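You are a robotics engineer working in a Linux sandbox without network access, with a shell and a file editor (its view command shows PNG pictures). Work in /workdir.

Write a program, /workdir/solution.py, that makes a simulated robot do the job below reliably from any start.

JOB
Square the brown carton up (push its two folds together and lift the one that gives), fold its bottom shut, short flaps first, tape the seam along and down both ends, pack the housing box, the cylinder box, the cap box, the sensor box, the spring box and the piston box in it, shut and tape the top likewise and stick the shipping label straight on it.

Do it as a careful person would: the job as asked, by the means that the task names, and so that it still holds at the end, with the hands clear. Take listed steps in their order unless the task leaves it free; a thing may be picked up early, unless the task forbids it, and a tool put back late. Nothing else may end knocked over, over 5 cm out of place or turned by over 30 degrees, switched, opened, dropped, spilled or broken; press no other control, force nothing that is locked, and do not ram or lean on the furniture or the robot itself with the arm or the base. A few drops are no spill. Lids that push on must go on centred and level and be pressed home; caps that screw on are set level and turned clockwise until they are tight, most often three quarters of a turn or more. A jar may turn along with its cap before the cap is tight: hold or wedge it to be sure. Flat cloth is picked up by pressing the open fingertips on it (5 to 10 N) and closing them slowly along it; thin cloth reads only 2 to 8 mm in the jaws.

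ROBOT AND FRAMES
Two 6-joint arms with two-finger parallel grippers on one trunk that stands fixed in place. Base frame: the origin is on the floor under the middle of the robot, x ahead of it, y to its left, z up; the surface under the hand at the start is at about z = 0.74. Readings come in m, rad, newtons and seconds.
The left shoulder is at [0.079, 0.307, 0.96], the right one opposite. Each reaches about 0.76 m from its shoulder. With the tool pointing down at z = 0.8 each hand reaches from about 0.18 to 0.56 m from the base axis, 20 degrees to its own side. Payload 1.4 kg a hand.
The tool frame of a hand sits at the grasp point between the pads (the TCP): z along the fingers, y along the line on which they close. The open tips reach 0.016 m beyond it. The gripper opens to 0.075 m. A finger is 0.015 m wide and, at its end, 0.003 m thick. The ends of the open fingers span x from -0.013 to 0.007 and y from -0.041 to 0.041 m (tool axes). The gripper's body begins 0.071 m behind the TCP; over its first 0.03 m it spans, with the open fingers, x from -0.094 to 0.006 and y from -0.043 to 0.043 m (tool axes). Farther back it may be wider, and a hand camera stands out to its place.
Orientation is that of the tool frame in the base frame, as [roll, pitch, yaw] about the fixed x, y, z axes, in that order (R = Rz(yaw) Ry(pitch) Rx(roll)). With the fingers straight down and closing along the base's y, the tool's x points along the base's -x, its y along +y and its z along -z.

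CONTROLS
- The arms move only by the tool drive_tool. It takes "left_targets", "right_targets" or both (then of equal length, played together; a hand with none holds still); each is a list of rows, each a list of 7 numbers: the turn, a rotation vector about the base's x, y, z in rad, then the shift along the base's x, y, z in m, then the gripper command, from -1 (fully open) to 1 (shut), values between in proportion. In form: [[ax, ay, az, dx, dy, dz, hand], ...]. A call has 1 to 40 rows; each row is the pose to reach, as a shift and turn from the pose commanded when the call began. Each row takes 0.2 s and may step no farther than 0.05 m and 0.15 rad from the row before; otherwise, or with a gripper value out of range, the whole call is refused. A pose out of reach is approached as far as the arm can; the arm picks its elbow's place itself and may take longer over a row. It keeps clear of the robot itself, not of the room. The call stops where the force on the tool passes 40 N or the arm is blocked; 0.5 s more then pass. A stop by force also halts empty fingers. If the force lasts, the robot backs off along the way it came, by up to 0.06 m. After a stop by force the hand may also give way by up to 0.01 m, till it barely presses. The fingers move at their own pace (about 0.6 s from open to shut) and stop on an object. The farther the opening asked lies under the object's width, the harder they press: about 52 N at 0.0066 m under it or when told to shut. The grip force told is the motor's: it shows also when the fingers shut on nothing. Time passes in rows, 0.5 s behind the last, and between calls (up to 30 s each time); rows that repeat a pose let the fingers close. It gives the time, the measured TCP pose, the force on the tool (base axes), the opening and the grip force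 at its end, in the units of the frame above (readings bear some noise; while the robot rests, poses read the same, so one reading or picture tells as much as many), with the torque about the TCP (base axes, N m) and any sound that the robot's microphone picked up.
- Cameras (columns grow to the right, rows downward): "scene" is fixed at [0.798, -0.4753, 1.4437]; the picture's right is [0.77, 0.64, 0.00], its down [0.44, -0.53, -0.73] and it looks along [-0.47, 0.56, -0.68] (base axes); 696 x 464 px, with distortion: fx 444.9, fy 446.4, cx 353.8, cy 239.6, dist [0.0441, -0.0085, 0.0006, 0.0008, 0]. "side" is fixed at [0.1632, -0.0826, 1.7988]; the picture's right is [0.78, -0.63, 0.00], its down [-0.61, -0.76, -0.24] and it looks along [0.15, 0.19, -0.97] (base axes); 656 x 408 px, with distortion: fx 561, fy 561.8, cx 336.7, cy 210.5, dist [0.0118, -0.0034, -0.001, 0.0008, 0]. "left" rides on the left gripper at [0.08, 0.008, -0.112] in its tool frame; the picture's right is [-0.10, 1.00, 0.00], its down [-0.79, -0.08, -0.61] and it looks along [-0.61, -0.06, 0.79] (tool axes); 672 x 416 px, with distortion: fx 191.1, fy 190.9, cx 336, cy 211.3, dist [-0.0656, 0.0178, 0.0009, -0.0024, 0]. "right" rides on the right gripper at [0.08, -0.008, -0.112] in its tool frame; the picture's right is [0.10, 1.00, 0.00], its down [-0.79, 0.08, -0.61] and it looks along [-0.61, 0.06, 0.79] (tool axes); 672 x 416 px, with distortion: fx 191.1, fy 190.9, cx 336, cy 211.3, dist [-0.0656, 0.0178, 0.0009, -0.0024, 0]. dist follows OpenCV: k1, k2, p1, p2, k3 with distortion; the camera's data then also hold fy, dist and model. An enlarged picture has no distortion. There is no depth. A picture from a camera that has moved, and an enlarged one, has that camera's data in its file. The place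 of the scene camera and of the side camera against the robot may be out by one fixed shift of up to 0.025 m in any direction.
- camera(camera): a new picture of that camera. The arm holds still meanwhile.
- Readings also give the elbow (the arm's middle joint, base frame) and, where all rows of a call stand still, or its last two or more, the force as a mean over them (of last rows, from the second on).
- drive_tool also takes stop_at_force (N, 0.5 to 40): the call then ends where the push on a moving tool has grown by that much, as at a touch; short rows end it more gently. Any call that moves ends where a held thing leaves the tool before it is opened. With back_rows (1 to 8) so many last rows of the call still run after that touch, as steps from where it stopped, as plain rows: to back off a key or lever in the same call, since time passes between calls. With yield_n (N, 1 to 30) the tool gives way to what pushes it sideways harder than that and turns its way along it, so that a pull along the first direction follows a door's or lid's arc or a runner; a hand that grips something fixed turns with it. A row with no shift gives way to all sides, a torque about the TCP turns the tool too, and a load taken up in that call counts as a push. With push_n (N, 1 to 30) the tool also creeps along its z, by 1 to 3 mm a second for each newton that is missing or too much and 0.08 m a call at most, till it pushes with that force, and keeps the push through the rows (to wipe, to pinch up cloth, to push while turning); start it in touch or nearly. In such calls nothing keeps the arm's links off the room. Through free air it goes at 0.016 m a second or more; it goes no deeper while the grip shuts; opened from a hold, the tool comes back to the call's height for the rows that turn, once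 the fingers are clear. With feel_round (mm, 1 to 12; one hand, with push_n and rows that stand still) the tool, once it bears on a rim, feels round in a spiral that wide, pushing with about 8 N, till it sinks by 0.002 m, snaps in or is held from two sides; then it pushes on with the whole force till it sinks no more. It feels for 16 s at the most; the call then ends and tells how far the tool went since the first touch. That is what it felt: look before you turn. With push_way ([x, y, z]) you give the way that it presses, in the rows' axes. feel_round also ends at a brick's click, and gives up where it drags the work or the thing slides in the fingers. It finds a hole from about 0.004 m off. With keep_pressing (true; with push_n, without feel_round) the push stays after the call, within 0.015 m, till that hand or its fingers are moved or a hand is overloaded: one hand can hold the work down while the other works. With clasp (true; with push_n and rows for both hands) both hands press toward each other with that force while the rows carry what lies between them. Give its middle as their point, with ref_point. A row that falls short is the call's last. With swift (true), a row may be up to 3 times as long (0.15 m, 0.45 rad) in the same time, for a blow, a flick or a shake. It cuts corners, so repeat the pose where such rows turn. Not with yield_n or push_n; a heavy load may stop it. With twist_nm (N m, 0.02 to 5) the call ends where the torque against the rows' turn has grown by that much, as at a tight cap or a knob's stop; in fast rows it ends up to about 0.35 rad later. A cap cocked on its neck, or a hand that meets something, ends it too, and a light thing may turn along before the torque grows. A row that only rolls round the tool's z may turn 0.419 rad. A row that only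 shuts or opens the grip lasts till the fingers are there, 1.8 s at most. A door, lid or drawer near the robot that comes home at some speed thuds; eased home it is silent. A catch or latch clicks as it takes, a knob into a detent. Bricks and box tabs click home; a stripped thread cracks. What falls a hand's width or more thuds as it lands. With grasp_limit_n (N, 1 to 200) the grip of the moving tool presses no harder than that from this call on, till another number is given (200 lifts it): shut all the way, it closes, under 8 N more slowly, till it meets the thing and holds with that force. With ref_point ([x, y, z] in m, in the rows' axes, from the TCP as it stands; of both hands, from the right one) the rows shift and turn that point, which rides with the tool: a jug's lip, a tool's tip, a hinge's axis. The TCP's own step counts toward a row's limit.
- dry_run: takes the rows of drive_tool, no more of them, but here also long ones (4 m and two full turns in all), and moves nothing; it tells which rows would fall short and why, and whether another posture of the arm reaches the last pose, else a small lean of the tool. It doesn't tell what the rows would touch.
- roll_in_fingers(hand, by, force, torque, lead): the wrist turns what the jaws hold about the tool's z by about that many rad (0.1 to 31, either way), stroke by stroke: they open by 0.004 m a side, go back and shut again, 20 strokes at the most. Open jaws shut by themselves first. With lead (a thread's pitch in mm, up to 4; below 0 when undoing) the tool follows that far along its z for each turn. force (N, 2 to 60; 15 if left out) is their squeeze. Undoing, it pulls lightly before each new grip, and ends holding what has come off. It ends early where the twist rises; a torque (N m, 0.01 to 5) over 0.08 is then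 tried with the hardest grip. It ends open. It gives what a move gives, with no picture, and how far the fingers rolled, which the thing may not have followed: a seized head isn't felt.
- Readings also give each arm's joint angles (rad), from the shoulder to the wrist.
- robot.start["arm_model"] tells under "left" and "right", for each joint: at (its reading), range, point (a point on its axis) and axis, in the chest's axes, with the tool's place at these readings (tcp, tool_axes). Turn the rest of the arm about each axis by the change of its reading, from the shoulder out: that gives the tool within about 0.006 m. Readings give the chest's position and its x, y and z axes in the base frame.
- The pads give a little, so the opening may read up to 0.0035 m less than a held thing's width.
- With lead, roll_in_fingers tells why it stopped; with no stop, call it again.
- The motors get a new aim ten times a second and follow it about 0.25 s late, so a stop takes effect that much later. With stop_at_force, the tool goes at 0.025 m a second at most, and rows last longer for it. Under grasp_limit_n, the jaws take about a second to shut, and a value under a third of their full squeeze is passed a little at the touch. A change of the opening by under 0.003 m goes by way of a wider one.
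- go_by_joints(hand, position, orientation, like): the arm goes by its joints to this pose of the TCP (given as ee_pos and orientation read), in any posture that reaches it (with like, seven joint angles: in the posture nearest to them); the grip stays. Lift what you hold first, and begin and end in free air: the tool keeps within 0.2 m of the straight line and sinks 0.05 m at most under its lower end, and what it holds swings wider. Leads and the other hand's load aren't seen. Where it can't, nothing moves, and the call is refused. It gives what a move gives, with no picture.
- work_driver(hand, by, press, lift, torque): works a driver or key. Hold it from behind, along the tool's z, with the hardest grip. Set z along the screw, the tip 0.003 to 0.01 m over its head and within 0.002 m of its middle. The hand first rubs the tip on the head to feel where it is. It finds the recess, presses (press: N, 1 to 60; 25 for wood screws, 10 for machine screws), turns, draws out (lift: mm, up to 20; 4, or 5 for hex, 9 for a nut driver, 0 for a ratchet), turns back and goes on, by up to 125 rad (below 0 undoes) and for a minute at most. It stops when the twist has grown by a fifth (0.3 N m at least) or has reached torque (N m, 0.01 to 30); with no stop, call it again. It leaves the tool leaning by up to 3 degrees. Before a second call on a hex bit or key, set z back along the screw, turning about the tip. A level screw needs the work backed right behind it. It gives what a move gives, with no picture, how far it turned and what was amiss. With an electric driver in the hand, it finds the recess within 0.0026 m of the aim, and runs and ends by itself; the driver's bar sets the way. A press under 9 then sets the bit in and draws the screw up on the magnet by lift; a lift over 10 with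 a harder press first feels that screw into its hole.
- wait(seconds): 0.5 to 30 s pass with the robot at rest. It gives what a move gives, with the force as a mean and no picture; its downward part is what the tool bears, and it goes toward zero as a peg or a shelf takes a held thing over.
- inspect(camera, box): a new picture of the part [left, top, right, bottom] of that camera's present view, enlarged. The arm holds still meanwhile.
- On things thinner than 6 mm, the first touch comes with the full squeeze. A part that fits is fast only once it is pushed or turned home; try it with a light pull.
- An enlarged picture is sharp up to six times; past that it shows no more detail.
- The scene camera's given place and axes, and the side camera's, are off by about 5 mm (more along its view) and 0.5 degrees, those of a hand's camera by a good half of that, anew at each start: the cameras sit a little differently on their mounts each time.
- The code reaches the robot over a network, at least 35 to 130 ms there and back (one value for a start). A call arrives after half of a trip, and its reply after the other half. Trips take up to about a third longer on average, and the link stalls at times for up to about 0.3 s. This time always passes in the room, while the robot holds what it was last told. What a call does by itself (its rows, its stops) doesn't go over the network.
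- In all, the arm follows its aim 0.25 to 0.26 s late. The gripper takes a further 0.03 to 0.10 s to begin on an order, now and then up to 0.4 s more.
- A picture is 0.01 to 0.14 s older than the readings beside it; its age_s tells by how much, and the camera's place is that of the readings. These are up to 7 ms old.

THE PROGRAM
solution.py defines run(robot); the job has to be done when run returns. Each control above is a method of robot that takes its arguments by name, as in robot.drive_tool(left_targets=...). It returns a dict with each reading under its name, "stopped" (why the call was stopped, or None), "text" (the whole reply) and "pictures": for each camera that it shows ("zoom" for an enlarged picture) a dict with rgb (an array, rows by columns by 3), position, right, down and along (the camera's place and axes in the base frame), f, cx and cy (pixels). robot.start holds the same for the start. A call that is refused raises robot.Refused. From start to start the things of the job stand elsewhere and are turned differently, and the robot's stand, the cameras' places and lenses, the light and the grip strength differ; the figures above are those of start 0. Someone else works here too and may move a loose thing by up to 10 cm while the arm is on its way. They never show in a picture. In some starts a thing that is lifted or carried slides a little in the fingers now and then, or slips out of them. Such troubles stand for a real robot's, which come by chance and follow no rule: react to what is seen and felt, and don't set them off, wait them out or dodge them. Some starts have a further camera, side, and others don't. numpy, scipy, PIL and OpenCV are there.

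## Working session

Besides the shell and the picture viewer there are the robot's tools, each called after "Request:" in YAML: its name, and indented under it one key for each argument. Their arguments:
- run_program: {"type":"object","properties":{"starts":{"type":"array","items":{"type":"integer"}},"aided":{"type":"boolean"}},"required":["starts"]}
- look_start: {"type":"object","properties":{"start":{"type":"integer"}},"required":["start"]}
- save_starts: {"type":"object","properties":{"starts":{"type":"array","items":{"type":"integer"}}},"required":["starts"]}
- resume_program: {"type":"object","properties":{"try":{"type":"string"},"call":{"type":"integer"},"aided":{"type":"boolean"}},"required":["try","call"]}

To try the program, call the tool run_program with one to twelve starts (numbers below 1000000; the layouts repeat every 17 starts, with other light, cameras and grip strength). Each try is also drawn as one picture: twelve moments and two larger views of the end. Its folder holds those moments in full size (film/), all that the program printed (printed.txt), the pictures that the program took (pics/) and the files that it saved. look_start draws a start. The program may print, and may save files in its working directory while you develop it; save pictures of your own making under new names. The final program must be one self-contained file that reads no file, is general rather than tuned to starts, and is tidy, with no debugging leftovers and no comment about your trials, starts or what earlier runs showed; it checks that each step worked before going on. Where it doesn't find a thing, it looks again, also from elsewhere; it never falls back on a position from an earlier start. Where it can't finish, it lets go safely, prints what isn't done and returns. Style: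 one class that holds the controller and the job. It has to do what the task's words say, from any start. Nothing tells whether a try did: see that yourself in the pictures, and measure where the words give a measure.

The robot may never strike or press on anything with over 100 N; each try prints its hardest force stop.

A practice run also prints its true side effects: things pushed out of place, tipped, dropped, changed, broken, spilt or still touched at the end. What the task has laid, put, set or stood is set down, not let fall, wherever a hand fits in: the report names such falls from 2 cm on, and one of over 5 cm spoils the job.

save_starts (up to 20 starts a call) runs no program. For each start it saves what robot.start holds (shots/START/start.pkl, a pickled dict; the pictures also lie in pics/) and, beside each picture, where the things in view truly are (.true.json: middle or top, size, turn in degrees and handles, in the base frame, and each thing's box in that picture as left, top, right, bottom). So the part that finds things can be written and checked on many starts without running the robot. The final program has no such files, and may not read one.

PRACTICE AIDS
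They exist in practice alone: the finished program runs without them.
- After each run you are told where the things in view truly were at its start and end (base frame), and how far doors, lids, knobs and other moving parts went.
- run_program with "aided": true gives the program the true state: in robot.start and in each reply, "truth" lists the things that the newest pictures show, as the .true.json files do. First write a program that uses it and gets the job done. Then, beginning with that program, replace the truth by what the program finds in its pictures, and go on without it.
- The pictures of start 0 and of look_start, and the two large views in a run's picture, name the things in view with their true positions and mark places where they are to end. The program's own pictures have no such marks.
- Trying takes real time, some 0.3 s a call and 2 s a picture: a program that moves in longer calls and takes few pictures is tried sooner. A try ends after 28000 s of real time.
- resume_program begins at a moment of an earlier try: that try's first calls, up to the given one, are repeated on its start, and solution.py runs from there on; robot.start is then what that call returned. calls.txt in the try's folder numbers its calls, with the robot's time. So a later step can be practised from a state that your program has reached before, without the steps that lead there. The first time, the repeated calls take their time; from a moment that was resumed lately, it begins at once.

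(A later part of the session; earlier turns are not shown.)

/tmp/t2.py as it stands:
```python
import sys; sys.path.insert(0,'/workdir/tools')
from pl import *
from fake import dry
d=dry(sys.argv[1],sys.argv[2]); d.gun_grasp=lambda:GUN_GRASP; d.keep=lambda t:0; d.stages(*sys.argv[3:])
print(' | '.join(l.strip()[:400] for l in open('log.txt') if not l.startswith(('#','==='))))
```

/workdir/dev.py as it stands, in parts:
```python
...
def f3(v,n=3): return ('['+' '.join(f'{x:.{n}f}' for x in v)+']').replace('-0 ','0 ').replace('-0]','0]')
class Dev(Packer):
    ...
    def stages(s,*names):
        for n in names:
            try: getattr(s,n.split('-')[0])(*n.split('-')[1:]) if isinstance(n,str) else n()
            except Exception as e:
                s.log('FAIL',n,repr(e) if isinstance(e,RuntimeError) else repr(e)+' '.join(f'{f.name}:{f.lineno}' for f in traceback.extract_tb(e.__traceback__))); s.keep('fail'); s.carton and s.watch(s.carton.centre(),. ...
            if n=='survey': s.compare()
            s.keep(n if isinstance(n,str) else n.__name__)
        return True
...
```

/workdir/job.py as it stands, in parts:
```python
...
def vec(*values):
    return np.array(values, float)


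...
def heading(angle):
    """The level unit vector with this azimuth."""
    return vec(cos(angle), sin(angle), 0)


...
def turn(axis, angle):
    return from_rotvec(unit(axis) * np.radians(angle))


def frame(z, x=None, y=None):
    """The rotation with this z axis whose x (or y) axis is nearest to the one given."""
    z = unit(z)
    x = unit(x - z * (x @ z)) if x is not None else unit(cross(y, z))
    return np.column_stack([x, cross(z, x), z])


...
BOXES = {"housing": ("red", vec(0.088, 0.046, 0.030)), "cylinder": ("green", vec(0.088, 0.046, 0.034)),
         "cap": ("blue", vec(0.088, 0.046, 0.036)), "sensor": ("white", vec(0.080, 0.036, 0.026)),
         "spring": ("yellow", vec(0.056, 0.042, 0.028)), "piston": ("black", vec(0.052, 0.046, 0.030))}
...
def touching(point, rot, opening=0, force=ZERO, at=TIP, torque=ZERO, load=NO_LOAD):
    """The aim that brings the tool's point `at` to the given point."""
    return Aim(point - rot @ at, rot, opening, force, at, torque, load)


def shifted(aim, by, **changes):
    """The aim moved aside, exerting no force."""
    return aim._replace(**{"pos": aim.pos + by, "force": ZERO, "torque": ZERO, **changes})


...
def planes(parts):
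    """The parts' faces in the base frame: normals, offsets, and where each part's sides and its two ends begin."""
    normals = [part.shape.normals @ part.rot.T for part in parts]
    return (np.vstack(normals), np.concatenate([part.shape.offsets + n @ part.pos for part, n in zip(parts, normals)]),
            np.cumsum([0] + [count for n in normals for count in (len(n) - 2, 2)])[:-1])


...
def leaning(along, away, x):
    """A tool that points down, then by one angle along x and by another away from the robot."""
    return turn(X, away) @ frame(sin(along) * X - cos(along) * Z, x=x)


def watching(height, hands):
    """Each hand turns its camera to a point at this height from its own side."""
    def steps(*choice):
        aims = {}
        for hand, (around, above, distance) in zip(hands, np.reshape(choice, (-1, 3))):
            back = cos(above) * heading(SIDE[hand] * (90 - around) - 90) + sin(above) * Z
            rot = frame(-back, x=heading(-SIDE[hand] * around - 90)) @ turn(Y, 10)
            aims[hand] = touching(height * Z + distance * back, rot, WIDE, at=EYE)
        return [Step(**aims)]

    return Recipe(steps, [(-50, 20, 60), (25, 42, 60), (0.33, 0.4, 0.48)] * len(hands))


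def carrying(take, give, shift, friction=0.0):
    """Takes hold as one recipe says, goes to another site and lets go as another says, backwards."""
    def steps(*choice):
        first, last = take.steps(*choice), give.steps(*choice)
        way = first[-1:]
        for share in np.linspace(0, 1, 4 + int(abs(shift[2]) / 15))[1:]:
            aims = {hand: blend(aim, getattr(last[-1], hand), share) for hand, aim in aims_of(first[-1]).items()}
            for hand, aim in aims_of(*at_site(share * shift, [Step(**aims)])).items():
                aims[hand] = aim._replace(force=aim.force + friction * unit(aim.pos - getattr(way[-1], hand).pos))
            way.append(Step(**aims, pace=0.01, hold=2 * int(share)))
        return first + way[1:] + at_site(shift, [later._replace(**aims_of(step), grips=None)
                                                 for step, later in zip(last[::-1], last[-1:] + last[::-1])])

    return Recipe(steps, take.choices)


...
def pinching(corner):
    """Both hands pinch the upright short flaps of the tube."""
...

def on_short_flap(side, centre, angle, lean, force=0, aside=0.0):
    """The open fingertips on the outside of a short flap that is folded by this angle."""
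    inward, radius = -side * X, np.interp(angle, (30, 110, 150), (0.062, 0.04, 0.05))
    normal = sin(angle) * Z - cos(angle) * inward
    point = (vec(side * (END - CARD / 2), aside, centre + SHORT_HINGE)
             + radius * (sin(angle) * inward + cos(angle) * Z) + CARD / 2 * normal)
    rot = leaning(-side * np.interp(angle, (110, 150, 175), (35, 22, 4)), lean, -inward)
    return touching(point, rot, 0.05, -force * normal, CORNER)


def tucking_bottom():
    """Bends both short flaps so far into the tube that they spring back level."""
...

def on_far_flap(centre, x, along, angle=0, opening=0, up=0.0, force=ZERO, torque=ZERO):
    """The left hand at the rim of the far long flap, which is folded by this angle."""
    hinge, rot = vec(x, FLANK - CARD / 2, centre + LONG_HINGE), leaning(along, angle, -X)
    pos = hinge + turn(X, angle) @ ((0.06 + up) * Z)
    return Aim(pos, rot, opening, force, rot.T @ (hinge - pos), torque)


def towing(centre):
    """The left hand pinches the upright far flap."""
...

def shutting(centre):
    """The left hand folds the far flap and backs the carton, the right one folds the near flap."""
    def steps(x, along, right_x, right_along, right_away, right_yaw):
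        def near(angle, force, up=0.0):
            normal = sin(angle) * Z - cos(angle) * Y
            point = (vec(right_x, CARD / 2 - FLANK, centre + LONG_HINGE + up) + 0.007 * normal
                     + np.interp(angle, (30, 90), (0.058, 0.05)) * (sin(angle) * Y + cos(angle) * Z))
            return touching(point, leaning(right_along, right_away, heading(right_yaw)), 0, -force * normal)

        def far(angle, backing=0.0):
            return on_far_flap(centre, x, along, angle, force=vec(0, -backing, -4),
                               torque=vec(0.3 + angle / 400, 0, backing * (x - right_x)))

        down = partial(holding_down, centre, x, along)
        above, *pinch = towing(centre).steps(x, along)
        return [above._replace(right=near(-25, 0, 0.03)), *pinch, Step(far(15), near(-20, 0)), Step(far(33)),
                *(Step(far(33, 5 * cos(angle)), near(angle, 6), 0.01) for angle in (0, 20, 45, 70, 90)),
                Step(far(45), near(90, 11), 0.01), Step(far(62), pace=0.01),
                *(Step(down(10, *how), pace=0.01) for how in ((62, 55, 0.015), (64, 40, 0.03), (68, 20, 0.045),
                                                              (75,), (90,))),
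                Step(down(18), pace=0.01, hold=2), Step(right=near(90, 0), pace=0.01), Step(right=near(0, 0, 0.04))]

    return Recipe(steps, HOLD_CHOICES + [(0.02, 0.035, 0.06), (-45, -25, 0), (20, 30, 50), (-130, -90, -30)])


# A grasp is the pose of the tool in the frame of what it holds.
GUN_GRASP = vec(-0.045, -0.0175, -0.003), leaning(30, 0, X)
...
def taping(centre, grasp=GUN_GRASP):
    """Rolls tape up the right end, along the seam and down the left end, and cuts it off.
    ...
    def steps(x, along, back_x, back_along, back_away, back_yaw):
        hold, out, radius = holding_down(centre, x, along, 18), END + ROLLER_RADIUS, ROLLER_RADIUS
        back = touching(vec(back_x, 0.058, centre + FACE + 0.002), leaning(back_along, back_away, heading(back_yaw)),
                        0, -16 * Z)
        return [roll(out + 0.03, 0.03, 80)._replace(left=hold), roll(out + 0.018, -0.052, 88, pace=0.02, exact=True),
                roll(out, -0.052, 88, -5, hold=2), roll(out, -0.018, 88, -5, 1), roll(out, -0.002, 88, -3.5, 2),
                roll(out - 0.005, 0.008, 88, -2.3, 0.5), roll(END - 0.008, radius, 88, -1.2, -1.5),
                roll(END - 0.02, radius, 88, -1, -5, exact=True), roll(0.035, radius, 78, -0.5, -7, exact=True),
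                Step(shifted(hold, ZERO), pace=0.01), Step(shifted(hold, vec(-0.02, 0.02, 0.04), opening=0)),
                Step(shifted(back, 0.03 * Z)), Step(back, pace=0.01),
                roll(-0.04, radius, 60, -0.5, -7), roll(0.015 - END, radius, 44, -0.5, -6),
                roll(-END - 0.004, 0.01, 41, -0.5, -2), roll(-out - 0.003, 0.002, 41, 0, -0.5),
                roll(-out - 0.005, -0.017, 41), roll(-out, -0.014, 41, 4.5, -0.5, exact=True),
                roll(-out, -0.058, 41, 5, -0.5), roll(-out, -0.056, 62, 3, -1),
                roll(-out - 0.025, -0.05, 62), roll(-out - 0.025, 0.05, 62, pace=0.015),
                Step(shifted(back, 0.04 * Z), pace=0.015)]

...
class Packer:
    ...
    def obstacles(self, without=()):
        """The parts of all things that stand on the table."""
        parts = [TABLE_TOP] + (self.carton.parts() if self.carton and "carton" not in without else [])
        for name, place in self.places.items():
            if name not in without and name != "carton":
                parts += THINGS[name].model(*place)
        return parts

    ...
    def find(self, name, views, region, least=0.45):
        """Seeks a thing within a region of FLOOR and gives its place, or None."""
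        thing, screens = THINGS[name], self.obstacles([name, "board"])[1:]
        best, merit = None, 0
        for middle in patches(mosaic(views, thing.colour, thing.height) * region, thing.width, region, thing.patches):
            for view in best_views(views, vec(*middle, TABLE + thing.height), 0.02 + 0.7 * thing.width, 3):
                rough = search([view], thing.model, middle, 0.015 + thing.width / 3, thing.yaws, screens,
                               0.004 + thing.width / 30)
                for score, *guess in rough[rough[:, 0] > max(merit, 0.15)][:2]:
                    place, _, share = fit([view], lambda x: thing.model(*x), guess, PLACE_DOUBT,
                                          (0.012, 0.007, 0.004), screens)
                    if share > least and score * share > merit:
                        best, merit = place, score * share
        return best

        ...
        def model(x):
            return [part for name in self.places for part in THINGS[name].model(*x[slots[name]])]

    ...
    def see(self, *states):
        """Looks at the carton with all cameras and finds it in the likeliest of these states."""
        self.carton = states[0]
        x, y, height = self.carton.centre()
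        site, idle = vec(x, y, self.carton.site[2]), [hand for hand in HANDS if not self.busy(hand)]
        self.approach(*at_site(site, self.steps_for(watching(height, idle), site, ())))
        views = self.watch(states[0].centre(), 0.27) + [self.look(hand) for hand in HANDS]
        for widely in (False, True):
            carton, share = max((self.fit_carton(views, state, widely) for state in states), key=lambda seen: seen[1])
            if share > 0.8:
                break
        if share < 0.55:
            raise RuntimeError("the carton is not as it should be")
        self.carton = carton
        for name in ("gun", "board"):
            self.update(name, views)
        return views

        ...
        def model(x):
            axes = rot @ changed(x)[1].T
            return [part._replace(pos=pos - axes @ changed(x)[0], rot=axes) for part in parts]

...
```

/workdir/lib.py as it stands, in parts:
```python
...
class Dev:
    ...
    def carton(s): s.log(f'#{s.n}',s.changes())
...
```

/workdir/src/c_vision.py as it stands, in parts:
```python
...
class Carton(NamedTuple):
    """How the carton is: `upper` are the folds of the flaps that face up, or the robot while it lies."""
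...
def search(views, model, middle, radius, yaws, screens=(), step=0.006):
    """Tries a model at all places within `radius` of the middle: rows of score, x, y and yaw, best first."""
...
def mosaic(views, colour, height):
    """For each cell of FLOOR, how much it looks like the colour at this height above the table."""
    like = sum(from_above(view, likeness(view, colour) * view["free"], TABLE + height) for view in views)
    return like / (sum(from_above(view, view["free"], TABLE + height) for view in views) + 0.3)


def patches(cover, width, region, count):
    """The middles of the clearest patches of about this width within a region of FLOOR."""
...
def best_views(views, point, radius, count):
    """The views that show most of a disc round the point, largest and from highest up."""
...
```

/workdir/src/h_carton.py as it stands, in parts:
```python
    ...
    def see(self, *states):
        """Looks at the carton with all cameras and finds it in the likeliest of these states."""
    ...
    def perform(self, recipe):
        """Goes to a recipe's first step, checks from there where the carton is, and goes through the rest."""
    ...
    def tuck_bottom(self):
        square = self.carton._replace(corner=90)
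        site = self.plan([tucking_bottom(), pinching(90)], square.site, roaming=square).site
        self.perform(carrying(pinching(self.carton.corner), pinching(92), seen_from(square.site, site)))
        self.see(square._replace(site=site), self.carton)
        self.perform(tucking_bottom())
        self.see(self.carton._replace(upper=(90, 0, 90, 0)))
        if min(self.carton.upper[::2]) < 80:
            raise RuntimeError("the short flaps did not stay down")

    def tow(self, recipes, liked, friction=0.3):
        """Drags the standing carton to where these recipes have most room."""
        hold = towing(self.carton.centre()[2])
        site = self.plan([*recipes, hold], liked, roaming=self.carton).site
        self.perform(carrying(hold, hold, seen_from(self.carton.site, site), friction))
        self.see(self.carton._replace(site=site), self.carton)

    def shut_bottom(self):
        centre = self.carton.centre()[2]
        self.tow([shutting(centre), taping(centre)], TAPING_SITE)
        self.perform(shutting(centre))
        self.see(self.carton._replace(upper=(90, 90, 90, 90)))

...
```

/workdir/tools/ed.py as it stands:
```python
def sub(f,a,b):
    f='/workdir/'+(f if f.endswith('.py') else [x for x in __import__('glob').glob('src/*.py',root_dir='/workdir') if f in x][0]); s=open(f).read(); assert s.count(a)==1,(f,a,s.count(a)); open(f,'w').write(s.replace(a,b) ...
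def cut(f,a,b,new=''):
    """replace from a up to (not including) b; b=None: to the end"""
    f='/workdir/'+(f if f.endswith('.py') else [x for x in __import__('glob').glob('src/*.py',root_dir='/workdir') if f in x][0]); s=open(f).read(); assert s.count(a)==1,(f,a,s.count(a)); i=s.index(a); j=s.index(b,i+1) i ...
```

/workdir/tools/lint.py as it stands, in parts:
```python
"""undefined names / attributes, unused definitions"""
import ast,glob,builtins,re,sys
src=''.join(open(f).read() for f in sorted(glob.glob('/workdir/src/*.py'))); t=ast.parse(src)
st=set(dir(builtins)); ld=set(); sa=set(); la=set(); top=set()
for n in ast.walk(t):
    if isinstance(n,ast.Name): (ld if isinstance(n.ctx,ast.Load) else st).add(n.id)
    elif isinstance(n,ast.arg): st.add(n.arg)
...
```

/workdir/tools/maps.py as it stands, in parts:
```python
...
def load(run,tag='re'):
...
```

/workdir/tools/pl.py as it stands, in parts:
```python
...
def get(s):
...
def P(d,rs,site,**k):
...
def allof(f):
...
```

```bash
cd /workdir && cat > /tmp/e.py <<'EOF'
import sys; sys.path.insert(0,'/workdir/tools')
from ed import *
cut('e_moves','def watching(','def carrying(','''def watching(height, yaw, hands):
    """Each hand turns its camera to the end of the carton on its own side."""
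    def steps(*choice):
        aims = {}
        for hand, (around, above, distance, roll) in zip(hands, np.reshape(choice, (-1, 4))):
            back = SIDE[hand] * cos(above) * heading(around) + sin(above) * Z
            rot = frame(-back, x=Z) @ turn(Z, -SIDE[hand] * roll) @ turn(Y, 10)
            aims[hand] = touching(height * Z + distance * back, rot, WIDE, at=EYE)
        return [Step(**aims)]

    return Recipe(steps, [choice for hand in hands for choice in (
        (-60, -90 - 20 * SIDE[hand] - yaw, 60), (25, 42, 55), (0.3, 0.38, 0.48), (-20, 70, 120))])


''')
sub('h_carton','watching(height, idle)','watching(height, site[2], idle)')
sub('e_moves','roll(END - 0.02, radius, 88, -1, -5, exact=True)','roll(END - 0.02, radius, 88, -1, -5)')
EOF
python /tmp/e.py && python /tmp/t2.py 059_start22 put_gun_back turn_over to_packing; grep === runs/05[0249]*/log.txt | cut -c1-80; cat runs/059_start22/log.txt | cut -c1-130 | head -40
```

```text
plan rolling m-5  1s | plan rolling m6  1s | plan stowing stowing stowing stowing stowing stowing towing. m12 [410 0 -40] 10s
runs/050_start17/log.txt:=== survey call 45 t=128 real=109
runs/050_start17/log.txt:=== fail call 51 t=179 real=151
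runs/050_start22/log.txt:=== survey call 45 t=126 real=106
runs/050_start22/log.txt:=== square_up call 59 t=198 real=157
runs/050_start22/log.txt:=== stand_up call 71 t=239 real=189
runs/050_start22/log.txt:=== tuck_bottom call 96 t=323 real=248
runs/050_start30/log.txt:=== survey call 45 t=125 real=104
runs/050_start30/log.txt:=== fail call 70 t=244 real=201
runs/052_start22/log.txt:=== shut_bottom call 129 t=399 real=75
runs/052_start22/log.txt:=== fail call 134 t=412 real=87
runs/054_start22/log.txt:=== take_gun call 136 t=417 real=16
runs/054_start22/log.txt:=== tape call 155 t=473 real=79
runs/054_start22/log.txt:=== put_gun_back call 160 t=497 real=98
runs/054_start22/log.txt:=== turn_over call 202 t=614 real=192
runs/054_start22/log.txt:=== to_packing call 216 t=657 real=233
runs/059_start22/log.txt:=== tape call 163 t=482 real=88
runs/059_start22/log.txt:=== put_gun_back call 167 t=506 real=110
runs/059_start22/log.txt:=== fail call 167 t=506 real=110
#137  tilt80 ax[0 0] aim[155 -2 30] is[153 -1 33] true-est[1 3 -5]
   grasp [-3.7 0.3 3.1] [-0.9 0.4 0.1] 0.61
   plan taping. m5  1s
#141  tilt88 ax[0 0] aim[143 -2 -52] is[140 -4 -53] true-est[-2 2 -1]
#142  tilt88 ax[0 0] aim[144 0 -51] is[144 -1 -50] true-est[-1 1 -1]
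#143  tilt88 ax[0 0] aim[143 -1 -52] is[143 -1 -53] true-est[-1 1 -2]
#144  tilt89 ax[0 0] aim[125 -2 -52] is[121 -3 -52] true-est[4 1 0]
#145 rip, rip tilt91 ax[1 -1] aim[122 -2 3] is[102 6 13] true-est[2 1 -1]
#146 rip tilt90 ax[1 0] aim[93 -2 11] is[81 -5 11] true-est[1 2 1]
#147  tilt91 ax[1 0] aim[103 0 9] is[83 -2 11] true-est[-1 3 1]
#148  tilt92 ax[1 0] aim[111 0 7] is[85 -1 11] true-est[-1 3 1]
#149  tilt92 ax[2 -1] aim[118 -1 6] is[87 0 11] true-est[-1 3 1]
#150 rip tilt81 ax[0 0] aim[60 -2 9] is[61 0 10] true-est[1 2 2]
#151 rip tilt78 ax[0 0] aim[35 -2 11] is[35 -3 10] true-est[1 3 2]
#152  tilt78 ax[0 0] aim[35 -2 11] is[33 -2 10] true-est[1 3 2]
#153  tilt78 ax[0 0] aim[35 -2 11] is[33 -2 10] true-est[1 3 2]
#154 rip tilt73 ax[0 0] aim[16 -2 9] is[17 -2 10] true-est[1 2 2]
#155 rip, rip tilt63 ax[0 0] aim[-30 -2 10] is[-31 -2 9] true-est[1 3 3]
#156 rip, rip tilt51 ax[0 0] aim[-73 -2 9] is[-75 -1 9] true-est[0 4 3]
#157 rip, rip tilt43 ax[2 1] aim[-118 -2 10] is[-129 1 -3] true-est[-2 4 1]
#158 rip tilt40 ax[-1 0] aim[-124 -2 -14] is[-120 -3 -12] true-est[-5 4 0]
#159  tilt40 ax[-1 0] aim[-125 -1 -16] is[-120 -3 -14] true-est[-5 2 0]
#160 rip, snap tilt54 ax[0 0] aim[-123 -2 -60] is[-124 -2 -59] true-est[-4 3 0]
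#161  tilt62 ax[0 0] aim[-149 -2 -36] is[-150 0 -35] true-est[-2 3 0]
#162  tilt62 ax[0 0] aim[-149 -2 50] is[-149 -1 50] true-est[-3 4 1]
#163  tilt62 ax[0 0] aim[-149 -2 50] is[-149 -1 50] true-est[-3 4 1]
=== tape call 163 t=482 real=88
#165 approac R op21.6 gun[481 -441 873 -79 11]
#166 approac RF[3 1 -4] op21.6 gun[434 -463 836 -80 1]
#167 put_gun R gun[433 -463 769 -80 0]
=== put_gun_back call 167 t=506 real=110
   plan watchin m-21  0s
FAIL check_tape RuntimeError('there is no room to work')
=== fail call 167 t=506 real=110
```

```bash
cd /workdir && cat > solution.py <<'EOF'
import sys; sys.path.insert(0,'/workdir')
from dev import *
def run(robot):
    d=Dev(robot,'/workdir/runs/059_start22/state_put_gun_back.pkl')
    d.stages('check_tape','turn_over','to_packing',*['pack-'+n for n in BOXES])
EOF
python tools/lint.py x | tail -3
```

```text
undefined: {'unroll', 'f3'} {'site', 'upper', 'n', 'lower', 'corner', 'lying', 'log'} 1686 lines
unused: ['check_tape', 'turn_over', 'pack', 'square_up', 'take_gun', 'to_packing', 'stand_up', 'shut_bottom', 'tuck_bottom', 'put_gun_back', 'Packer', '__init__']
long: [218, 1278, 1301, 1340, 1463, 1668]
```

Request:
resume_program:
  try: "059_start22"
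  call: 167
  aided: true

```text
start 22: the program ran to its end; ended at 813 s after 115 calls; force stops 0; side effects: none; picture: runs/060_start22/film.png
truly, at the start (base frame, m): housing box middle [0.559, 0.381, 0.763], turned -103.0 degrees; brown carton inside top [0.429, 0.017, 0.818], turned -93.0 degrees; cylinder box middle [0.526, 0.255, 0.765], turned -108.0 degrees; cap box middle [0.482, 0.401, 0.766], turned -106.0 degrees; sensor box middle [0.449, 0.275, 0.761], turned -102.0 degrees; spring box middle [0.411, 0.42, 0.762], turned -101.0 degrees; piston box middle [0.378, 0.294, 0.763], turned -107.0 degrees; shipping label middle [0.593, -0.413, 0.815], turned -107.0 degrees; brown carton back bottom flap middle [0.376, -0.13, 0.751], turned to 0.0 degrees (shut 90.0, open 0.0); brown carton front bottom flap middle [0.385, 0.019, 0.742], turned to 0.0 degrees (shut 90.0, open 0.0); brown carton left bottom flap middle [0.391, 0.054, 0.748], turned to 0.0 degrees (shut 90.0, open 0.0); brown carton back wall middle [0.459, -0.135, 0.751], turned to 178.0 degrees (shut 90.0, open 0.0); brown carton left wall middle [0.47, 0.049, 0.748], turned to 2.0 degrees (shut 90.0, open 0.0); order board middle [0.46, 0.337, 0.744], turned -105.0 degrees; brown carton back top flap middle [0.543, -0.14, 0.751], turned to 0.0 degrees (shut 90.0, open 0.0); brown carton front top flap middle [0.552, 0.009, 0.742], turned to 0.0 degrees (shut 90.0, open 0.0)
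truly, at the end (base frame, m): brown carton middle [0.451, 0.062, 0.787], turned -40.0 degrees; housing box middle [0.463, -0.009, 0.762], turned 136.0 degrees; brown carton inside top [0.401, 0.003, 0.748], turned -40.0 degrees; cylinder box middle [0.425, -0.054, 0.764], turned 141.0 degrees; cap box middle [0.354, 0.006, 0.765], turned 135.0 degrees; sensor box middle [0.396, 0.048, 0.76], turned -42.0 degrees; spring box middle [0.411, 0.42, 0.762], turned -101.0 degrees; piston box middle [0.378, 0.294, 0.763], turned -107.0 degrees; shipping label middle [0.593, -0.413, 0.815], turned -107.0 degrees; order board middle [0.46, 0.337, 0.744], turned -105.0 degrees; hose plug middle [0.648, 0.428, 0.746], turned -90.0 degrees; hose plug middle [0.648, 0.392, 0.746], turned 90.0 degrees; hose plug middle [0.648, 0.457, 0.746], turned 90.0 degrees; hose plug middle [0.648, 0.493, 0.746], turned -90.0 degrees; red tape gun middle [0.433, -0.463, 0.769], turned -80.0 degrees; brown carton back top flap middle [0.357, -0.059, 0.871], turned to 0.8 degrees (shut 90.0, open 0.0)
truly, parts that move: brown carton back bottom flap turns from 90 (shut) to 0 (open) degrees: 0 at the start, 0 to 90.5 on the way, 90.3 at the end; brown carton front bottom flap turns from 90 (shut) to 0 (open) degrees: 0 at the start, 0 to 90.6 on the way, 90.3 at the end; brown carton left bottom flap turns from 90 (shut) to 0 (open) degrees: 0 at the start, 0 to 100.8 on the way, 90 at the end; brown carton back wall turns from 90 (shut) to 0 (open) degrees: 178 at the start, 92.5 to 178 on the way, 92.5 at the end; brown carton left wall turns from 90 (shut) to 0 (open) degrees: 2 at the start, 2 to 87.5 on the way, 87.5 at the end; brown carton back top flap turns from 90 (shut) to 0 (open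) degrees: 0 at the start, 0 to 0.8 on the way, 0.8 at the end; brown carton front top flap turns from 90 (shut) to 0 (open) degrees: 0 at the start, 0 to 1.4 on the way, -0 at the end; brown carton left top flap turns from 90 (shut) to 0 (open) degrees: 1.1 at the start, 1 to 1.1 on the way, 1 at the end
```

```bash
cd /workdir && cat runs/060_start22/log.txt | cut -c1-150; python -c "
import cv2,glob
im=cv2.imread(glob.glob('runs/060_start22/tape*.png')[0]); cv2.imwrite('v/a.png',cv2.resize(im,None,fx=2,fy=2))"
```

```text
   fit4 0.83 [399 -84 -41] c87 [82 85 80 85] err[0 0 0 0]
[60 64 62 67 67 67 68 69 69 69 68 70 70 70 71 71 71 72 71 71 70 72 72 74 49 47 48]
=== check_tape call 174 t=522 real=13
   plan rolling m-4  1s
   fit4 0.78 [399 -85 -41] c88 [80 85 81 83] err[0 0 0 0]
#182 perform Le[3 -3 7] R carton[399 -82 928 -39 124]
#183 perform L R carton[411 -61 895 -39 180] lbf=94 rbf=94
   fit4 0.84 [417 -63 -39] c91 [1 1 3 2] err[-1 0 0 0]
   plan rolling m-1  1s
   fit4 0.81 [417 -64 -39] c92 [2 0 4 1] err[-2 0 0 1]
#198 perform L Re[-3 1 -1] carton[434 -28 822 -36 101] rbf=93
#199 perform L RF[-6 2 -1] carton[429 -33 787 -37 90] lbf=92
   fit4 0.76 [391 -97 -37] c92 [2 1 -1 0] err[1 0 0 0]
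   fit4W 0.79 [391 -97 -37] c92 [2 1 -1 0] err[1 -1 0 0]
=== turn_over call 206 t=618 real=94
   plan stowing stowing stowing stowing stowing stowing towing. m12 [410 0 -40] 9s
   fit3 0.85 [389 -96 -37] c92 [1 1 1 0] err[0 1 0 0]
#213 perform L op2.4 
#214 perform L carton[451 62 787 -40 90]
   fit4 0.75 [407 3 -40] c92 [0 1 1 0] err[-1 2 0 0]
   fit4W 0.75 [407 3 -40] c92 [0 1 1 0] err[-1 2 0 0]
   fit4W 0.77 [407 3 -40] c92 [0 1 1 0] err[-1 2 0 0]
=== to_packing call 220 t=669 real=143
   plan taking_ m-7  0s
#225 take L op42.9 
#226 take LF[-5 -1 -2] op42.9 housing[560 381 834 -103 0]
#227 approac LF[-6 6 -4] op42.9 housing[441 -27 954 139 15]
   grasp [-1.0 -0.1 -0.1] [-0.0 1.2 -0.2] 0.8
   fit3 0.78 [406 3 -40] c93 [0 1 1 0] err[-1 1 0 0]
#234 perform L housing[460 -9 762 139 0]
=== pack-housing call 234 t=710 real=179
#239 take L op43.6 
#240 take LF[8 -1 -1] op43.6 cylinder[528 256 837 -108 0]
#241 approac L op43.6 cylinder[438 -27 952 139 15]
   grasp [0.4 0.3 0.4] [0.1 1.0 0.1] 0.78
#243 approac L op43.6 cylinder[440 -28 957 139 15]
   fit3 0.78 [407 3 -40] c93 [0 1 1 0] err[-1 2 0 0]
#247 perform L cylinder[424 -52 764 139 0]
=== pack-cylinder call 247 t=739 real=205
   plan taking_ m1  0s
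   plan taking_ m6  0s
#252 take L op43.5 
#253 take L op43.5 cap[483 401 835 -105 0]
#254 approac LF[5 -3 2] op43.5 cap[370 31 956 140 15]
   grasp [1.5 0.6 1.0] [0.0 1.8 -0.5] 0.87
#256 approac Le[-2 0 3]F[-4 4 -3] op43.5 cap[371 29 961 139 16]
   fit3 0.79 [407 3 -40] c93 [1 1 1 0] err[-1 1 0 0]
#260 perform LF[8 -7 2] housing[462 -8 762 136 0] cap[357 7 765 139 0]
#261 perform L 
=== pack-cap call 261 t=770 real=232
#262 approac LF[5 -1 0] lbf=90
#266 take L op35.1 
#267 take L op35.1 sensor[449 276 831 -103 0]
#268 approac LF[-5 6 -4] op35.1 sensor[378 26 949 -42 15]
   grasp [-1.0 -0.5 1.3] [-0.0 -0.1 0.5] 0.61
   fit3 0.84 [407 3 -40] c93 [0 1 1 -1] err[-1 1 0 0]
#274 perform LF[8 -7 2] cap[354 6 765 135 0] sensor[396 48 760 -42 5]
#275 perform L 
=== pack-sensor call 275 t=803 real=263
   plan taking_ m-24  0s
   plan taking_ m-24  0s
FAIL pack-spring RuntimeError('the spring is not to be seen')
=== fail call 280 t=812 real=270
```

View /workdir/v/a.png

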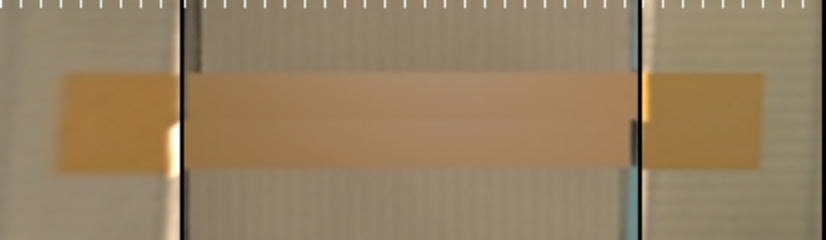

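```bash
cd /workdir; cat tools/resurvey.py tools/maps.py tools/views.py; python - <<'EOF'
import sys; sys.path.insert(0,'/workdir')
import os; os.chdir('/tmp')
from dev import *
s=pickle.load(open('/workdir/runs/060_start22/state_pack-sensor.pkl','rb'))
print({k:f3(v) for k,v in s['places'].items()})
EOF
```

```text
import sys; sys.path.insert(0,'/workdir'); sys.path.insert(0,'/workdir/tools')
from dev import *
from mont import mont
from multiprocessing import Pool
class D(Dev):
    def travel(s,*a): pass
    def look(s,c):
        if len(s.V)>=20: return s.V[0]
        for n,k,a,r in s.robot.it:
            if 'left_ee_pos' in r: s.readings=r
            s.note(k,a,r); s.calls=n; s.sent={h:s.read_pose(h) for h in HANDS}
            if k=='camera': v=s.develop(c,r['pictures'][c]); s.V.append(v); return v
def one(run):
    run=os.path.abspath(run); os.makedirs(f'/tmp/m{os.getpid()}',exist_ok=True); cwd=os.getcwd(); os.chdir(f'/tmp/m{os.getpid()}'); t=time.time()
    d=D(Replay(run)); d.V=[]
    try: d.survey()
    except Exception as e: d.log(repr(e) if isinstance(e,(RuntimeError,AttributeError)) else traceback.format_exc()[-300:])
    d.aims={h:Aim(*d.true_pose(h),WIDE) for h in HANDS}; d.n=d.calls; d.keep('survey'); os.system(f'cp state_survey.pkl {run}/state_re.pkl'); d.compare(); print(run[-14:],round(time.time()-t),open('log.txt').read().strip(),'\n   ',''.join(str(min(9,int(v.get('share',0)*10))) for v in d.V),f3(d.errors['left'][6:9]*1e3,0),f3(d.errors['right'][6:9]*1e3,0)); os.chdir(cwd)
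    if os.environ.get('T'): return np.hstack([crop(v,d.obstacles()[1:],p,.09) for n in os.environ['T'].split() for p in [vec(*d.places[n][:2],.77)] for v in best_views(d.V,p,.05,2)])
if __name__=='__main__':
    r=Pool(2).map(one,sys.argv[1:],1)
    if os.environ.get('T'): cv2.imwrite('/workdir/v/a.png',np.vstack(r))
import sys; sys.path.insert(0,'/workdir')
from dev import *
def load(run,tag='re'):
    d=Dev.__new__(Dev); d.__dict__.update(pickle.load(open(f'/workdir/runs/{run}/state_{tag}.pkl','rb'))); d.log=print; return d
RUNS={**{s:f'048_start{s}' for s in(0,1,3,4,5,6,7,9,12,13,14,16)},2:'047_start2',10:'047_start10',15:'047_start15',8:'047_start161'}
K=3
def px(p): return tuple(np.round([(.75-p[1])*100*K,(.85-p[0])*100*K]).astype(int).tolist())
def draw(d):
    g=np.stack(np.meshgrid(.85-np.arange(95*K)/100/K,.75-np.arange(155*K)/100/K,indexing='ij'),-1)
    im=np.zeros(g.shape[:2]+(3,),np.uint8); im[on_floor(d.room,g)>.005]=90; im[on_floor(d.table,g)>.005]=(120,190,120)
    for n,p in d.places.items(): poly(im,THINGS[n].model(*p),(0,0,200) if n!='carton' else (0,100,160))
    poly(im,[BEAM],(255,255,255))
    for h in HANDS: cv2.circle(im,px(SHOULDER[h]),int(47*K),(255,0,0))
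    return im
def poly(im,parts,col):
    for part in parts: cv2.polylines(im,[cv2.convexHull(np.array([px(q) for q in part.shape.starts@part.rot.T+part.pos]))],True,col)
def sheet(ims,cols=4,out='/workdir/v/a.png'):
    ims=list(ims)+[0*ims[0]]*(-len(ims)%cols); cv2.imwrite(out,np.vstack([np.hstack(ims[i:i+cols]) for i in range(0,len(ims),cols)]))
if __name__=='__main__':
    ims=[]
    for s in sorted(RUNS):
        try: im=draw(load(RUNS[s]))
        except Exception as e: print(s,repr(e)); continue
        cv2.putText(im,str(s),(5,20),0,.7,(255,255,255),2); ims.append(im)
    sheet(ims)
"""rebuild the views of a run: V(run,tag,calls) with the state kept under tag"""
import sys; sys.path.insert(0,'/workdir')
import os; os.makedirs('/tmp/mock',exist_ok=True); os.chdir('/tmp/mock')
from dev import *
def V(run,tag,calls):
    run='/workdir/runs/'+run; d=Dev(None,f'{run}/state_{tag}.pkl'); o=[]
    for n,c,a,r in records(run):
        if 'left_ee_pos' in r and n<=max(calls): d.readings=r
        if n in calls and c in('camera','inspect'): o.append(d.develop(a['camera'],r['pictures']['zoom' if c=='inspect' else a['camera']])); d.note(c,a,r)
    return d,o
def show(views,parts,p,r,size=400,cols=4):
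    I=[crop(v,parts,p,r,size) for v in views]; I+=[0*I[0]]*(-len(I)%min(cols,len(I)))
    cv2.imwrite('/workdir/v/a.png',np.vstack([np.hstack(I[i:i+cols]) for i in range(0,len(I),cols)]))
{'carton': '[0.467 -0.060 -92.965]', 'board': '[0.460 0.339 -104.161]', 'spring': '[0.412 0.421 -103.410]', 'piston': '[0.428 0.411 -107.202]', 'label': '[0.596 -0.411 -16.357]', 'gun': '[0.439 -0.463 -78.990]'}
```

```bash
cd /workdir && T="piston spring" python tools/resurvey.py runs/050_start22 && ls runs | grep -E '^04[7-9]|^050' | tr '\n' ' '
```

```text
ns/050_start22 14 === survey call 45 t=126 real=14
err  car[3 1 0] boa[2 6 1] hou[1 5 0] cyl[2 3 0] cap[1 4 0] spr[1 2 -2] pis[50 118 1] sen[1 3 1] gun[5 1 0] lab[4 3 1] 
    88876998777868866577 [1 2 0] [-2 1 -3]
047_start10 047_start15 047_start161 047_start2 048_start0 048_start1 048_start12 048_start13 048_start14 048_start16 048_start3 048_start4 048_start5 048_start6 048_start7 048_start9 049_start17 049_start22 049_start30 050_start17 050_start22 050_start30 
```

View /workdir/v/a.png

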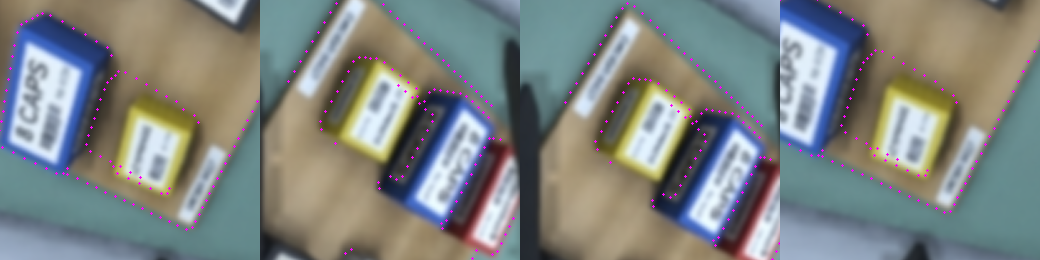

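```bash
cd /workdir && cat > /tmp/e.py <<'EOF'
import sys; sys.path.insert(0,'/workdir/tools')
from ed import *
cut('f_core','        thing, screens = THINGS[name]',None,'''        thing, others = THINGS[name], self.obstacles([name, "board"])
        best, merit = None, 0
        for middle in patches(mosaic(views, thing.colour, thing.height) * region, thing.width, region, thing.patches):
            near = best_views(views, vec(*middle, TABLE + thing.height), 0.02 + 0.7 * thing.width, 5)
            for view in near[:3]:
                rough = search([view], thing.model, middle, 0.015 + thing.width / 3, thing.yaws, others[1:],
                               0.004 + thing.width / 30)
                for _, *guess in rough[rough[:, 0] > max(merit, 0.15)][:2]:
                    place, _, share = fit([view], lambda x: thing.model(*x), guess, PLACE_DOUBT,
                                          (0.012, 0.007, 0.004), others[1:])
                    if share > least and gap(np.array([[*place[:2], TABLE + 0.02, 0.015]]), planes(others)) > 0:
                        support = share * np.mean([search([each], thing.model, place[:2], 0.008, place[2:], others[1:],
                                                          0.004)[0, 0] for each in near])
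                        best, merit = (place, support) if support > merit else (best, merit)
        return best
''')
EOF
python /tmp/e.py && python tools/resurvey.py runs/050_start{17,22,30} runs/047_start{10,15,161} runs/048_start* > /tmp/o.txt; python - <<'EOF'
import re
L=open('/tmp/o.txt').read().split('\n')
for i,l in enumerate(L):
    if l.startswith('err'):
        v=re.findall(r'(\w+)\[(\S+) (\S+) (\S+)\]',l); c=[float(x) for x in v[0][1:]]
        bad=[f'{n}[{a} {b} {y}]' for n,a,b,y in v if abs(float(a)-c[0])>9 or abs(float(b)-c[1])>9 or abs(float(y))>5]
        print(L[i-1][:20],len(v),*bad,end=' | ')
    elif 'Error' in l: print(l[:200])
EOF
```

```text
ns/050_start22 17 == 10 | ns/050_start30 16 == 10 | ns/047_start15 16 == 10 | uns/048_start0 16 == 10 | ns/048_start12 15 == 10 | ns/048_start14 14 == 10 | uns/048_start3 14 == 10 | uns/048_start5 14 == 10 | uns/048_start7 14 == 10 | ns/050_start17 18 == 10 | ns/047_start10 17 == 10 | s/047_start161 16 == 10 | uns/048_start1 16 == 10 | ns/048_start13 14 == 10 | ns/048_start16 14 == 10 | uns/048_start4 14 == 10 | uns/048_start6 14 == 10 | uns/048_start9 15 == 10 | 
```

```bash
cd /workdir && cat > /tmp/e.py <<'EOF'
import sys; sys.path.insert(0,'/workdir/tools')
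from ed import *
cut('e_moves','def on_short_flap(','def on_far_flap(','''def tucking(centre, packed):
    """Bends both short flaps inward, so far that they spring back level, or as far as the contents let them.

    Both fingertips of each hand keep a mere tube square; a packed carton lets the right hand come from any side.
    """
    def on_flap(side, lean, angle, force, up):
        inward, radius = -side * X, np.interp(angle, (30, 110, 150), (0.062, 0.04, 0.05))
        normal = sin(angle) * Z - cos(angle) * inward
        point = (vec(side * (END - CARD / 2), 0, centre + SHORT_HINGE + up)
                 + radius * (sin(angle) * inward + cos(angle) * Z) + CARD / 2 * normal)
        if packed and side > 0:
            rot = leaning(np.interp(angle, (0, 100), (-14, -5)), lean, -X)
            return touching(point - 0.001 * lean * Y, rot, 0, -force * normal, CORNER)
        rot = leaning(-side * np.interp(angle, (110, 150, 175), (35, 22, 4)), lean, -inward)
        return touching(point, rot, 0.05, -force * normal, CORNER)

    def steps(*leans):
        def both(angle, force=0, up=0.0, **how):
            return Step(*(on_flap(side, lean, angle, force, up) for side, lean in zip((-1, 1), leans)), **how)

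        angles = np.linspace(10, 122 if packed else 170, 9)
        return [both(-25, up=0.04), both(-20), *(both(angle, 4, pace=0.008) for angle in angles),
                both(angles[-1], 4, hold=7), *(both(angle, pace=0.015) for angle in angles[-2:2:-2]), both(40, up=0.05)]

    return Recipe(steps, [(-5, 3, 9), (0, 15, 30) if packed else (-5, 3, 9)])


''')
cut('e_moves','def shutting(','# A grasp is the pose','''def bridging(centre, away, angle, force=0):
    """The sloping edge of the right hand's fingers, held level on the rims of both short flaps."""
    point = vec(-0.055, -0.027, centre + SHORT_HINGE + FLAP * cos(angle) + CARD / 2)
    aim = touching(point, leaning(-37, away, -X), 0, -force * Z, TIP - 0.008 * X)
    return aim._replace(at=vec(-0.05, 0, -0.017))


def shutting(centre, packed):
    """The left hand folds the far flap and backs the carton, the right one folds the near flap.

    The short flaps of a packed carton spring up, so the right hand holds them till the far flap does.
    """
    def steps(x, along, right_x, right_along, right_away, right_yaw, bridge_away):
        def near(angle, force, up=0.0):
            normal = sin(angle) * Z - cos(angle) * Y
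            point = (vec(right_x, CARD / 2 - FLANK, centre + LONG_HINGE + up) + 0.007 * normal
                     + np.interp(angle, (30, 90), (0.058, 0.05)) * (sin(angle) * Y + cos(angle) * Z))
            return touching(point, leaning(right_along, right_away, heading(right_yaw)), 0, -force * normal)

        def far(angle, backing=0.0):
            return on_far_flap(centre, x, along, angle, force=vec(0, -backing, -4),
                               torque=vec(0.3 + angle / 400, 0, backing * (x - right_x)))

        down, bridge = partial(holding_down, centre, x, along), partial(bridging, centre, bridge_away)
        (above, *pinch), halfway = towing(centre).steps(x, along), 42 if packed else 33
        start = [above._replace(right=near(-25, 0, 0.03)), *pinch, Step(far(15), near(-20, 0)), Step(far(halfway))]
        if packed:
            over = shifted(bridge(60), 0.055 * (Z - sin(bridge_away) * Y / 2))
            start = [above._replace(right=over), *pinch, Step(right=bridge(60), pace=0.015),
                     Step(right=bridge(96, 6), pace=0.006, hold=1), Step(far(15)), Step(far(halfway), hold=1),
                     Step(right=bridge(60), pace=0.01), Step(right=shifted(over, 0.03 * X), pace=0.015),
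                     Step(right=near(-25, 0, 0.045)), Step(right=near(-20, 0))]
        return [*start, *(Step(far(halfway, 5 * cos(angle)), near(angle, 6), 0.01) for angle in (0, 20, 45, 70, 90)),
                Step(far(45), near(90, 11), 0.01), Step(far(62), pace=0.01),
                *(Step(down(10, *how), pace=0.01) for how in ((62, 55, 0.015), (64, 40, 0.03), (68, 20, 0.045),
                                                              (75,), (90,))),
                Step(down(18), pace=0.01, hold=2), Step(right=near(90, 0), pace=0.01), Step(right=near(0, 0, 0.04))]

    left = [(-0.09, -0.085, -0.07), (42, 50, 58)] if packed else HOLD_CHOICES
    return Recipe(steps, left + [(0.02, 0.035, 0.06), (-45, -25, 0), (20, 30, 50), (-130, -90, -30), (-5, 3, 10)])


''')
sub('h_carton','[tucking_bottom(), pinching(90)]','[tucking(TABLE + RIM, False), pinching(90)]')
sub('h_carton','self.perform(tucking_bottom())','self.perform(tucking(TABLE + RIM, False))')
sub('h_carton','[shutting(centre), taping','[shutting(centre, False), taping')
sub('h_carton','self.perform(shutting(centre))','self.perform(shutting(centre, False))')
open('/workdir/src/h_carton.py','a').write('''
    def tuck_top(self):
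        centre = TABLE + FACE
        self.tow([tucking(centre, True), shutting(centre, True), taping(centre)], TAPING_SITE, 2)
        self.perform(tucking(centre, True))
        self.see(self.carton._replace(upper=(65, 0, 65, 0)))

    def shut_top(self):
        self.perform(shutting(TABLE + FACE, True))
        self.see(self.carton._replace(upper=(90, 90, 90, 90)))
''')
EOF
python /tmp/e.py; cat > /tmp/t1.py <<'EOF'
import sys; sys.path.insert(0,'/workdir/tools')
from pl import *
def f(s):
    d=get(s); c=TABLE+FACE
    for n in BOXES: d.places.pop(n)
    return P(d,[tucking(c,True),shutting(c,True),taping(c),towing(c)],TAPING_SITE,roaming=Carton(ZERO,90,lower=90,lying=False))[1]
if __name__=='__main__': allof(f)
EOF
cd /tmp && python t1.py 5 0 16 10 1 3 | cut -c1-150
```

```text
5 5 c1.5 1.8rj (0.42,-0.18,-56) 2 19|-85 50 36 -33 26 -95 10|-70 38 -40 31 -59 239|-47 31 57s
0 -5 c5.3 2.19rc (0.42,-0.07,-49) 3 22|-86 51 35 -27 30 -90 10|-70 38 -19 21 -60 231|-18 20 50s
16 -21 c10.1 2.19rc (0.40,-0.05,-42) 1 19|-72 54 35 -25 30 -90 10|-70 38 -13 10 -51 209|-20 10 45s
10 1 c3.3 2.19rc (0.43,-0.10,-49) 2 20|-86 48 35 -25 30 -90 10|-70 38 -6 16 -53 220|-25 14 35s
1 9 c0.9 1.8rj (0.43,-0.13,-51) 4 20|-85 50 35 -25 30 -90 10|-70 38 -32 30 -59 231|-29 29 20s
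3 1 c2.8 1.8rj (0.43,-0.10,-48) 1 19|-79 52 35 -25 30 -90 10|-70 38 6 17 -60 239|-20 12 44s
```

```bash
cd /workdir && cat > solution.py <<'EOF'
import sys; sys.path.insert(0,'/workdir')
from dev import *
def run(robot):
    d=Dev(robot,'/workdir/runs/060_start22/state_pack-sensor.pkl')
    d.places['piston']=vec(.38,.296,-106)
    if not d.stages('pack-spring','pack-piston'): return
    d.chunk=12
    d.stages('tuck_top','shut_top')
EOF
python tools/lint.py x | head -1; ls runs | tail -2
```

```text
undefined: {'f3', 'unroll'} {'corner', 'upper', 'n', 'log', 'lower', 'site', 'lying'} 1717 lines
059_start22
060_start22
```

Request:
resume_program:
  try: "060_start22"
  call: 275
  aided: true

```text
start 22: the program ran to its end; ended at 1009 s after 74 calls; force stops 1, the hardest at 47 N; side effects: pk carton front top is still touched; picture: runs/061_start22/film.png
truly, at the start (base frame, m): housing box middle [0.559, 0.381, 0.763], turned -103.0 degrees; brown carton inside top [0.429, 0.017, 0.818], turned -93.0 degrees; cylinder box middle [0.526, 0.255, 0.765], turned -108.0 degrees; cap box middle [0.482, 0.401, 0.766], turned -106.0 degrees; sensor box middle [0.449, 0.275, 0.761], turned -102.0 degrees; spring box middle [0.411, 0.42, 0.762], turned -101.0 degrees; piston box middle [0.378, 0.294, 0.763], turned -107.0 degrees; shipping label middle [0.593, -0.413, 0.815], turned -107.0 degrees; brown carton back bottom flap middle [0.376, -0.13, 0.751], turned to 0.0 degrees (shut 90.0, open 0.0); brown carton front bottom flap middle [0.385, 0.019, 0.742], turned to 0.0 degrees (shut 90.0, open 0.0); brown carton left bottom flap middle [0.391, 0.054, 0.748], turned to 0.0 degrees (shut 90.0, open 0.0); brown carton back wall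 middle [0.459, -0.135, 0.751], turned to 178.0 degrees (shut 90.0, open 0.0); brown carton left wall middle [0.47, 0.049, 0.748], turned to 2.0 degrees (shut 90.0, open 0.0); order board middle [0.46, 0.337, 0.744], turned -105.0 degrees; brown carton back top flap middle [0.543, -0.14, 0.751], turned to 0.0 degrees (shut 90.0, open 0.0); brown carton front top flap middle [0.552, 0.009, 0.742], turned to 0.0 degrees (shut 90.0, open 0.0)
truly, at the end (base frame, m): brown carton middle [0.472, -0.102, 0.812], turned -43.0 degrees; housing box middle [0.483, -0.171, 0.779], turned 132.0 degrees; cylinder box middle [0.442, -0.215, 0.771], turned 136.0 degrees; cap box middle [0.376, -0.15, 0.773], turned 132.0 degrees; sensor box middle [0.421, -0.11, 0.777], turned -45.0 degrees; spring box middle [0.404, -0.181, 0.803], turned 136.0 degrees; piston box middle [0.441, -0.135, 0.808], turned -45.0 degrees; shipping label middle [0.593, -0.413, 0.815], turned -107.0 degrees; brown carton back top flap middle [0.364, -0.226, 0.869], turned to 1.4 degrees (shut 90.0, open 0.0); brown carton front top flap middle [0.461, -0.114, 0.894], turned to 3.2 degrees (shut 90.0, open 0.0); brown carton left top flap middle [0.365, -0.113, 0.844], turned to 84.9 degrees (shut 90.0, open 0.0); brown carton left wall middle [0.341, -0.083, 0.799], turned to 87.6 degrees (shut 90.0, open 0.0); brown carton right top flap middle [0.488, -0.239, 0.877], turned to 15.4 degrees (shut 90.0, open 0.0); brown carton back wall middle [0.373, -0.217, 0.786], turned to 92.4 degrees (shut 90.0, open 0.0); brown carton left bottom flap middle [0.375, -0.103, 0.758], turned to 89.8 degrees (shut 90.0, open 0.0); brown carton front bottom flap middle [0.452, -0.124, 0.761], turned to 90.1 degrees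 (shut 90.0, open 0.0)
truly, parts that move: brown carton back bottom flap turns from 90 (shut) to 0 (open) degrees: 0 at the start, 0 to 90.4 on the way, 90 at the end; brown carton front bottom flap turns from 90 (shut) to 0 (open) degrees: 0 at the start, 0 to 90.4 on the way, 90.1 at the end; brown carton left bottom flap turns from 90 (shut) to 0 (open) degrees: 0 at the start, 0 to 96 on the way, 89.8 at the end; brown carton back wall turns from 90 (shut) to 0 (open) degrees: 178 at the start, 92.4 to 178 on the way, 92.4 at the end; brown carton left wall turns from 90 (shut) to 0 (open) degrees: 2 at the start, 2 to 87.6 on the way, 87.6 at the end; brown carton back top flap turns from 90 (shut) to 0 (open) degrees: 0 at the start, -4.8 to 2.2 on the way, 1.4 at the end; brown carton front top flap turns from 90 (shut) to 0 (open) degrees: 0 at the start, -0.5 to 3.3 on the way, 3.2 at the end; brown carton right wall turns from 90 (shut) to 0 (open) degrees: 87.5 at the start, 87.5 to 87.5 on the way, 87.5 at the end
```

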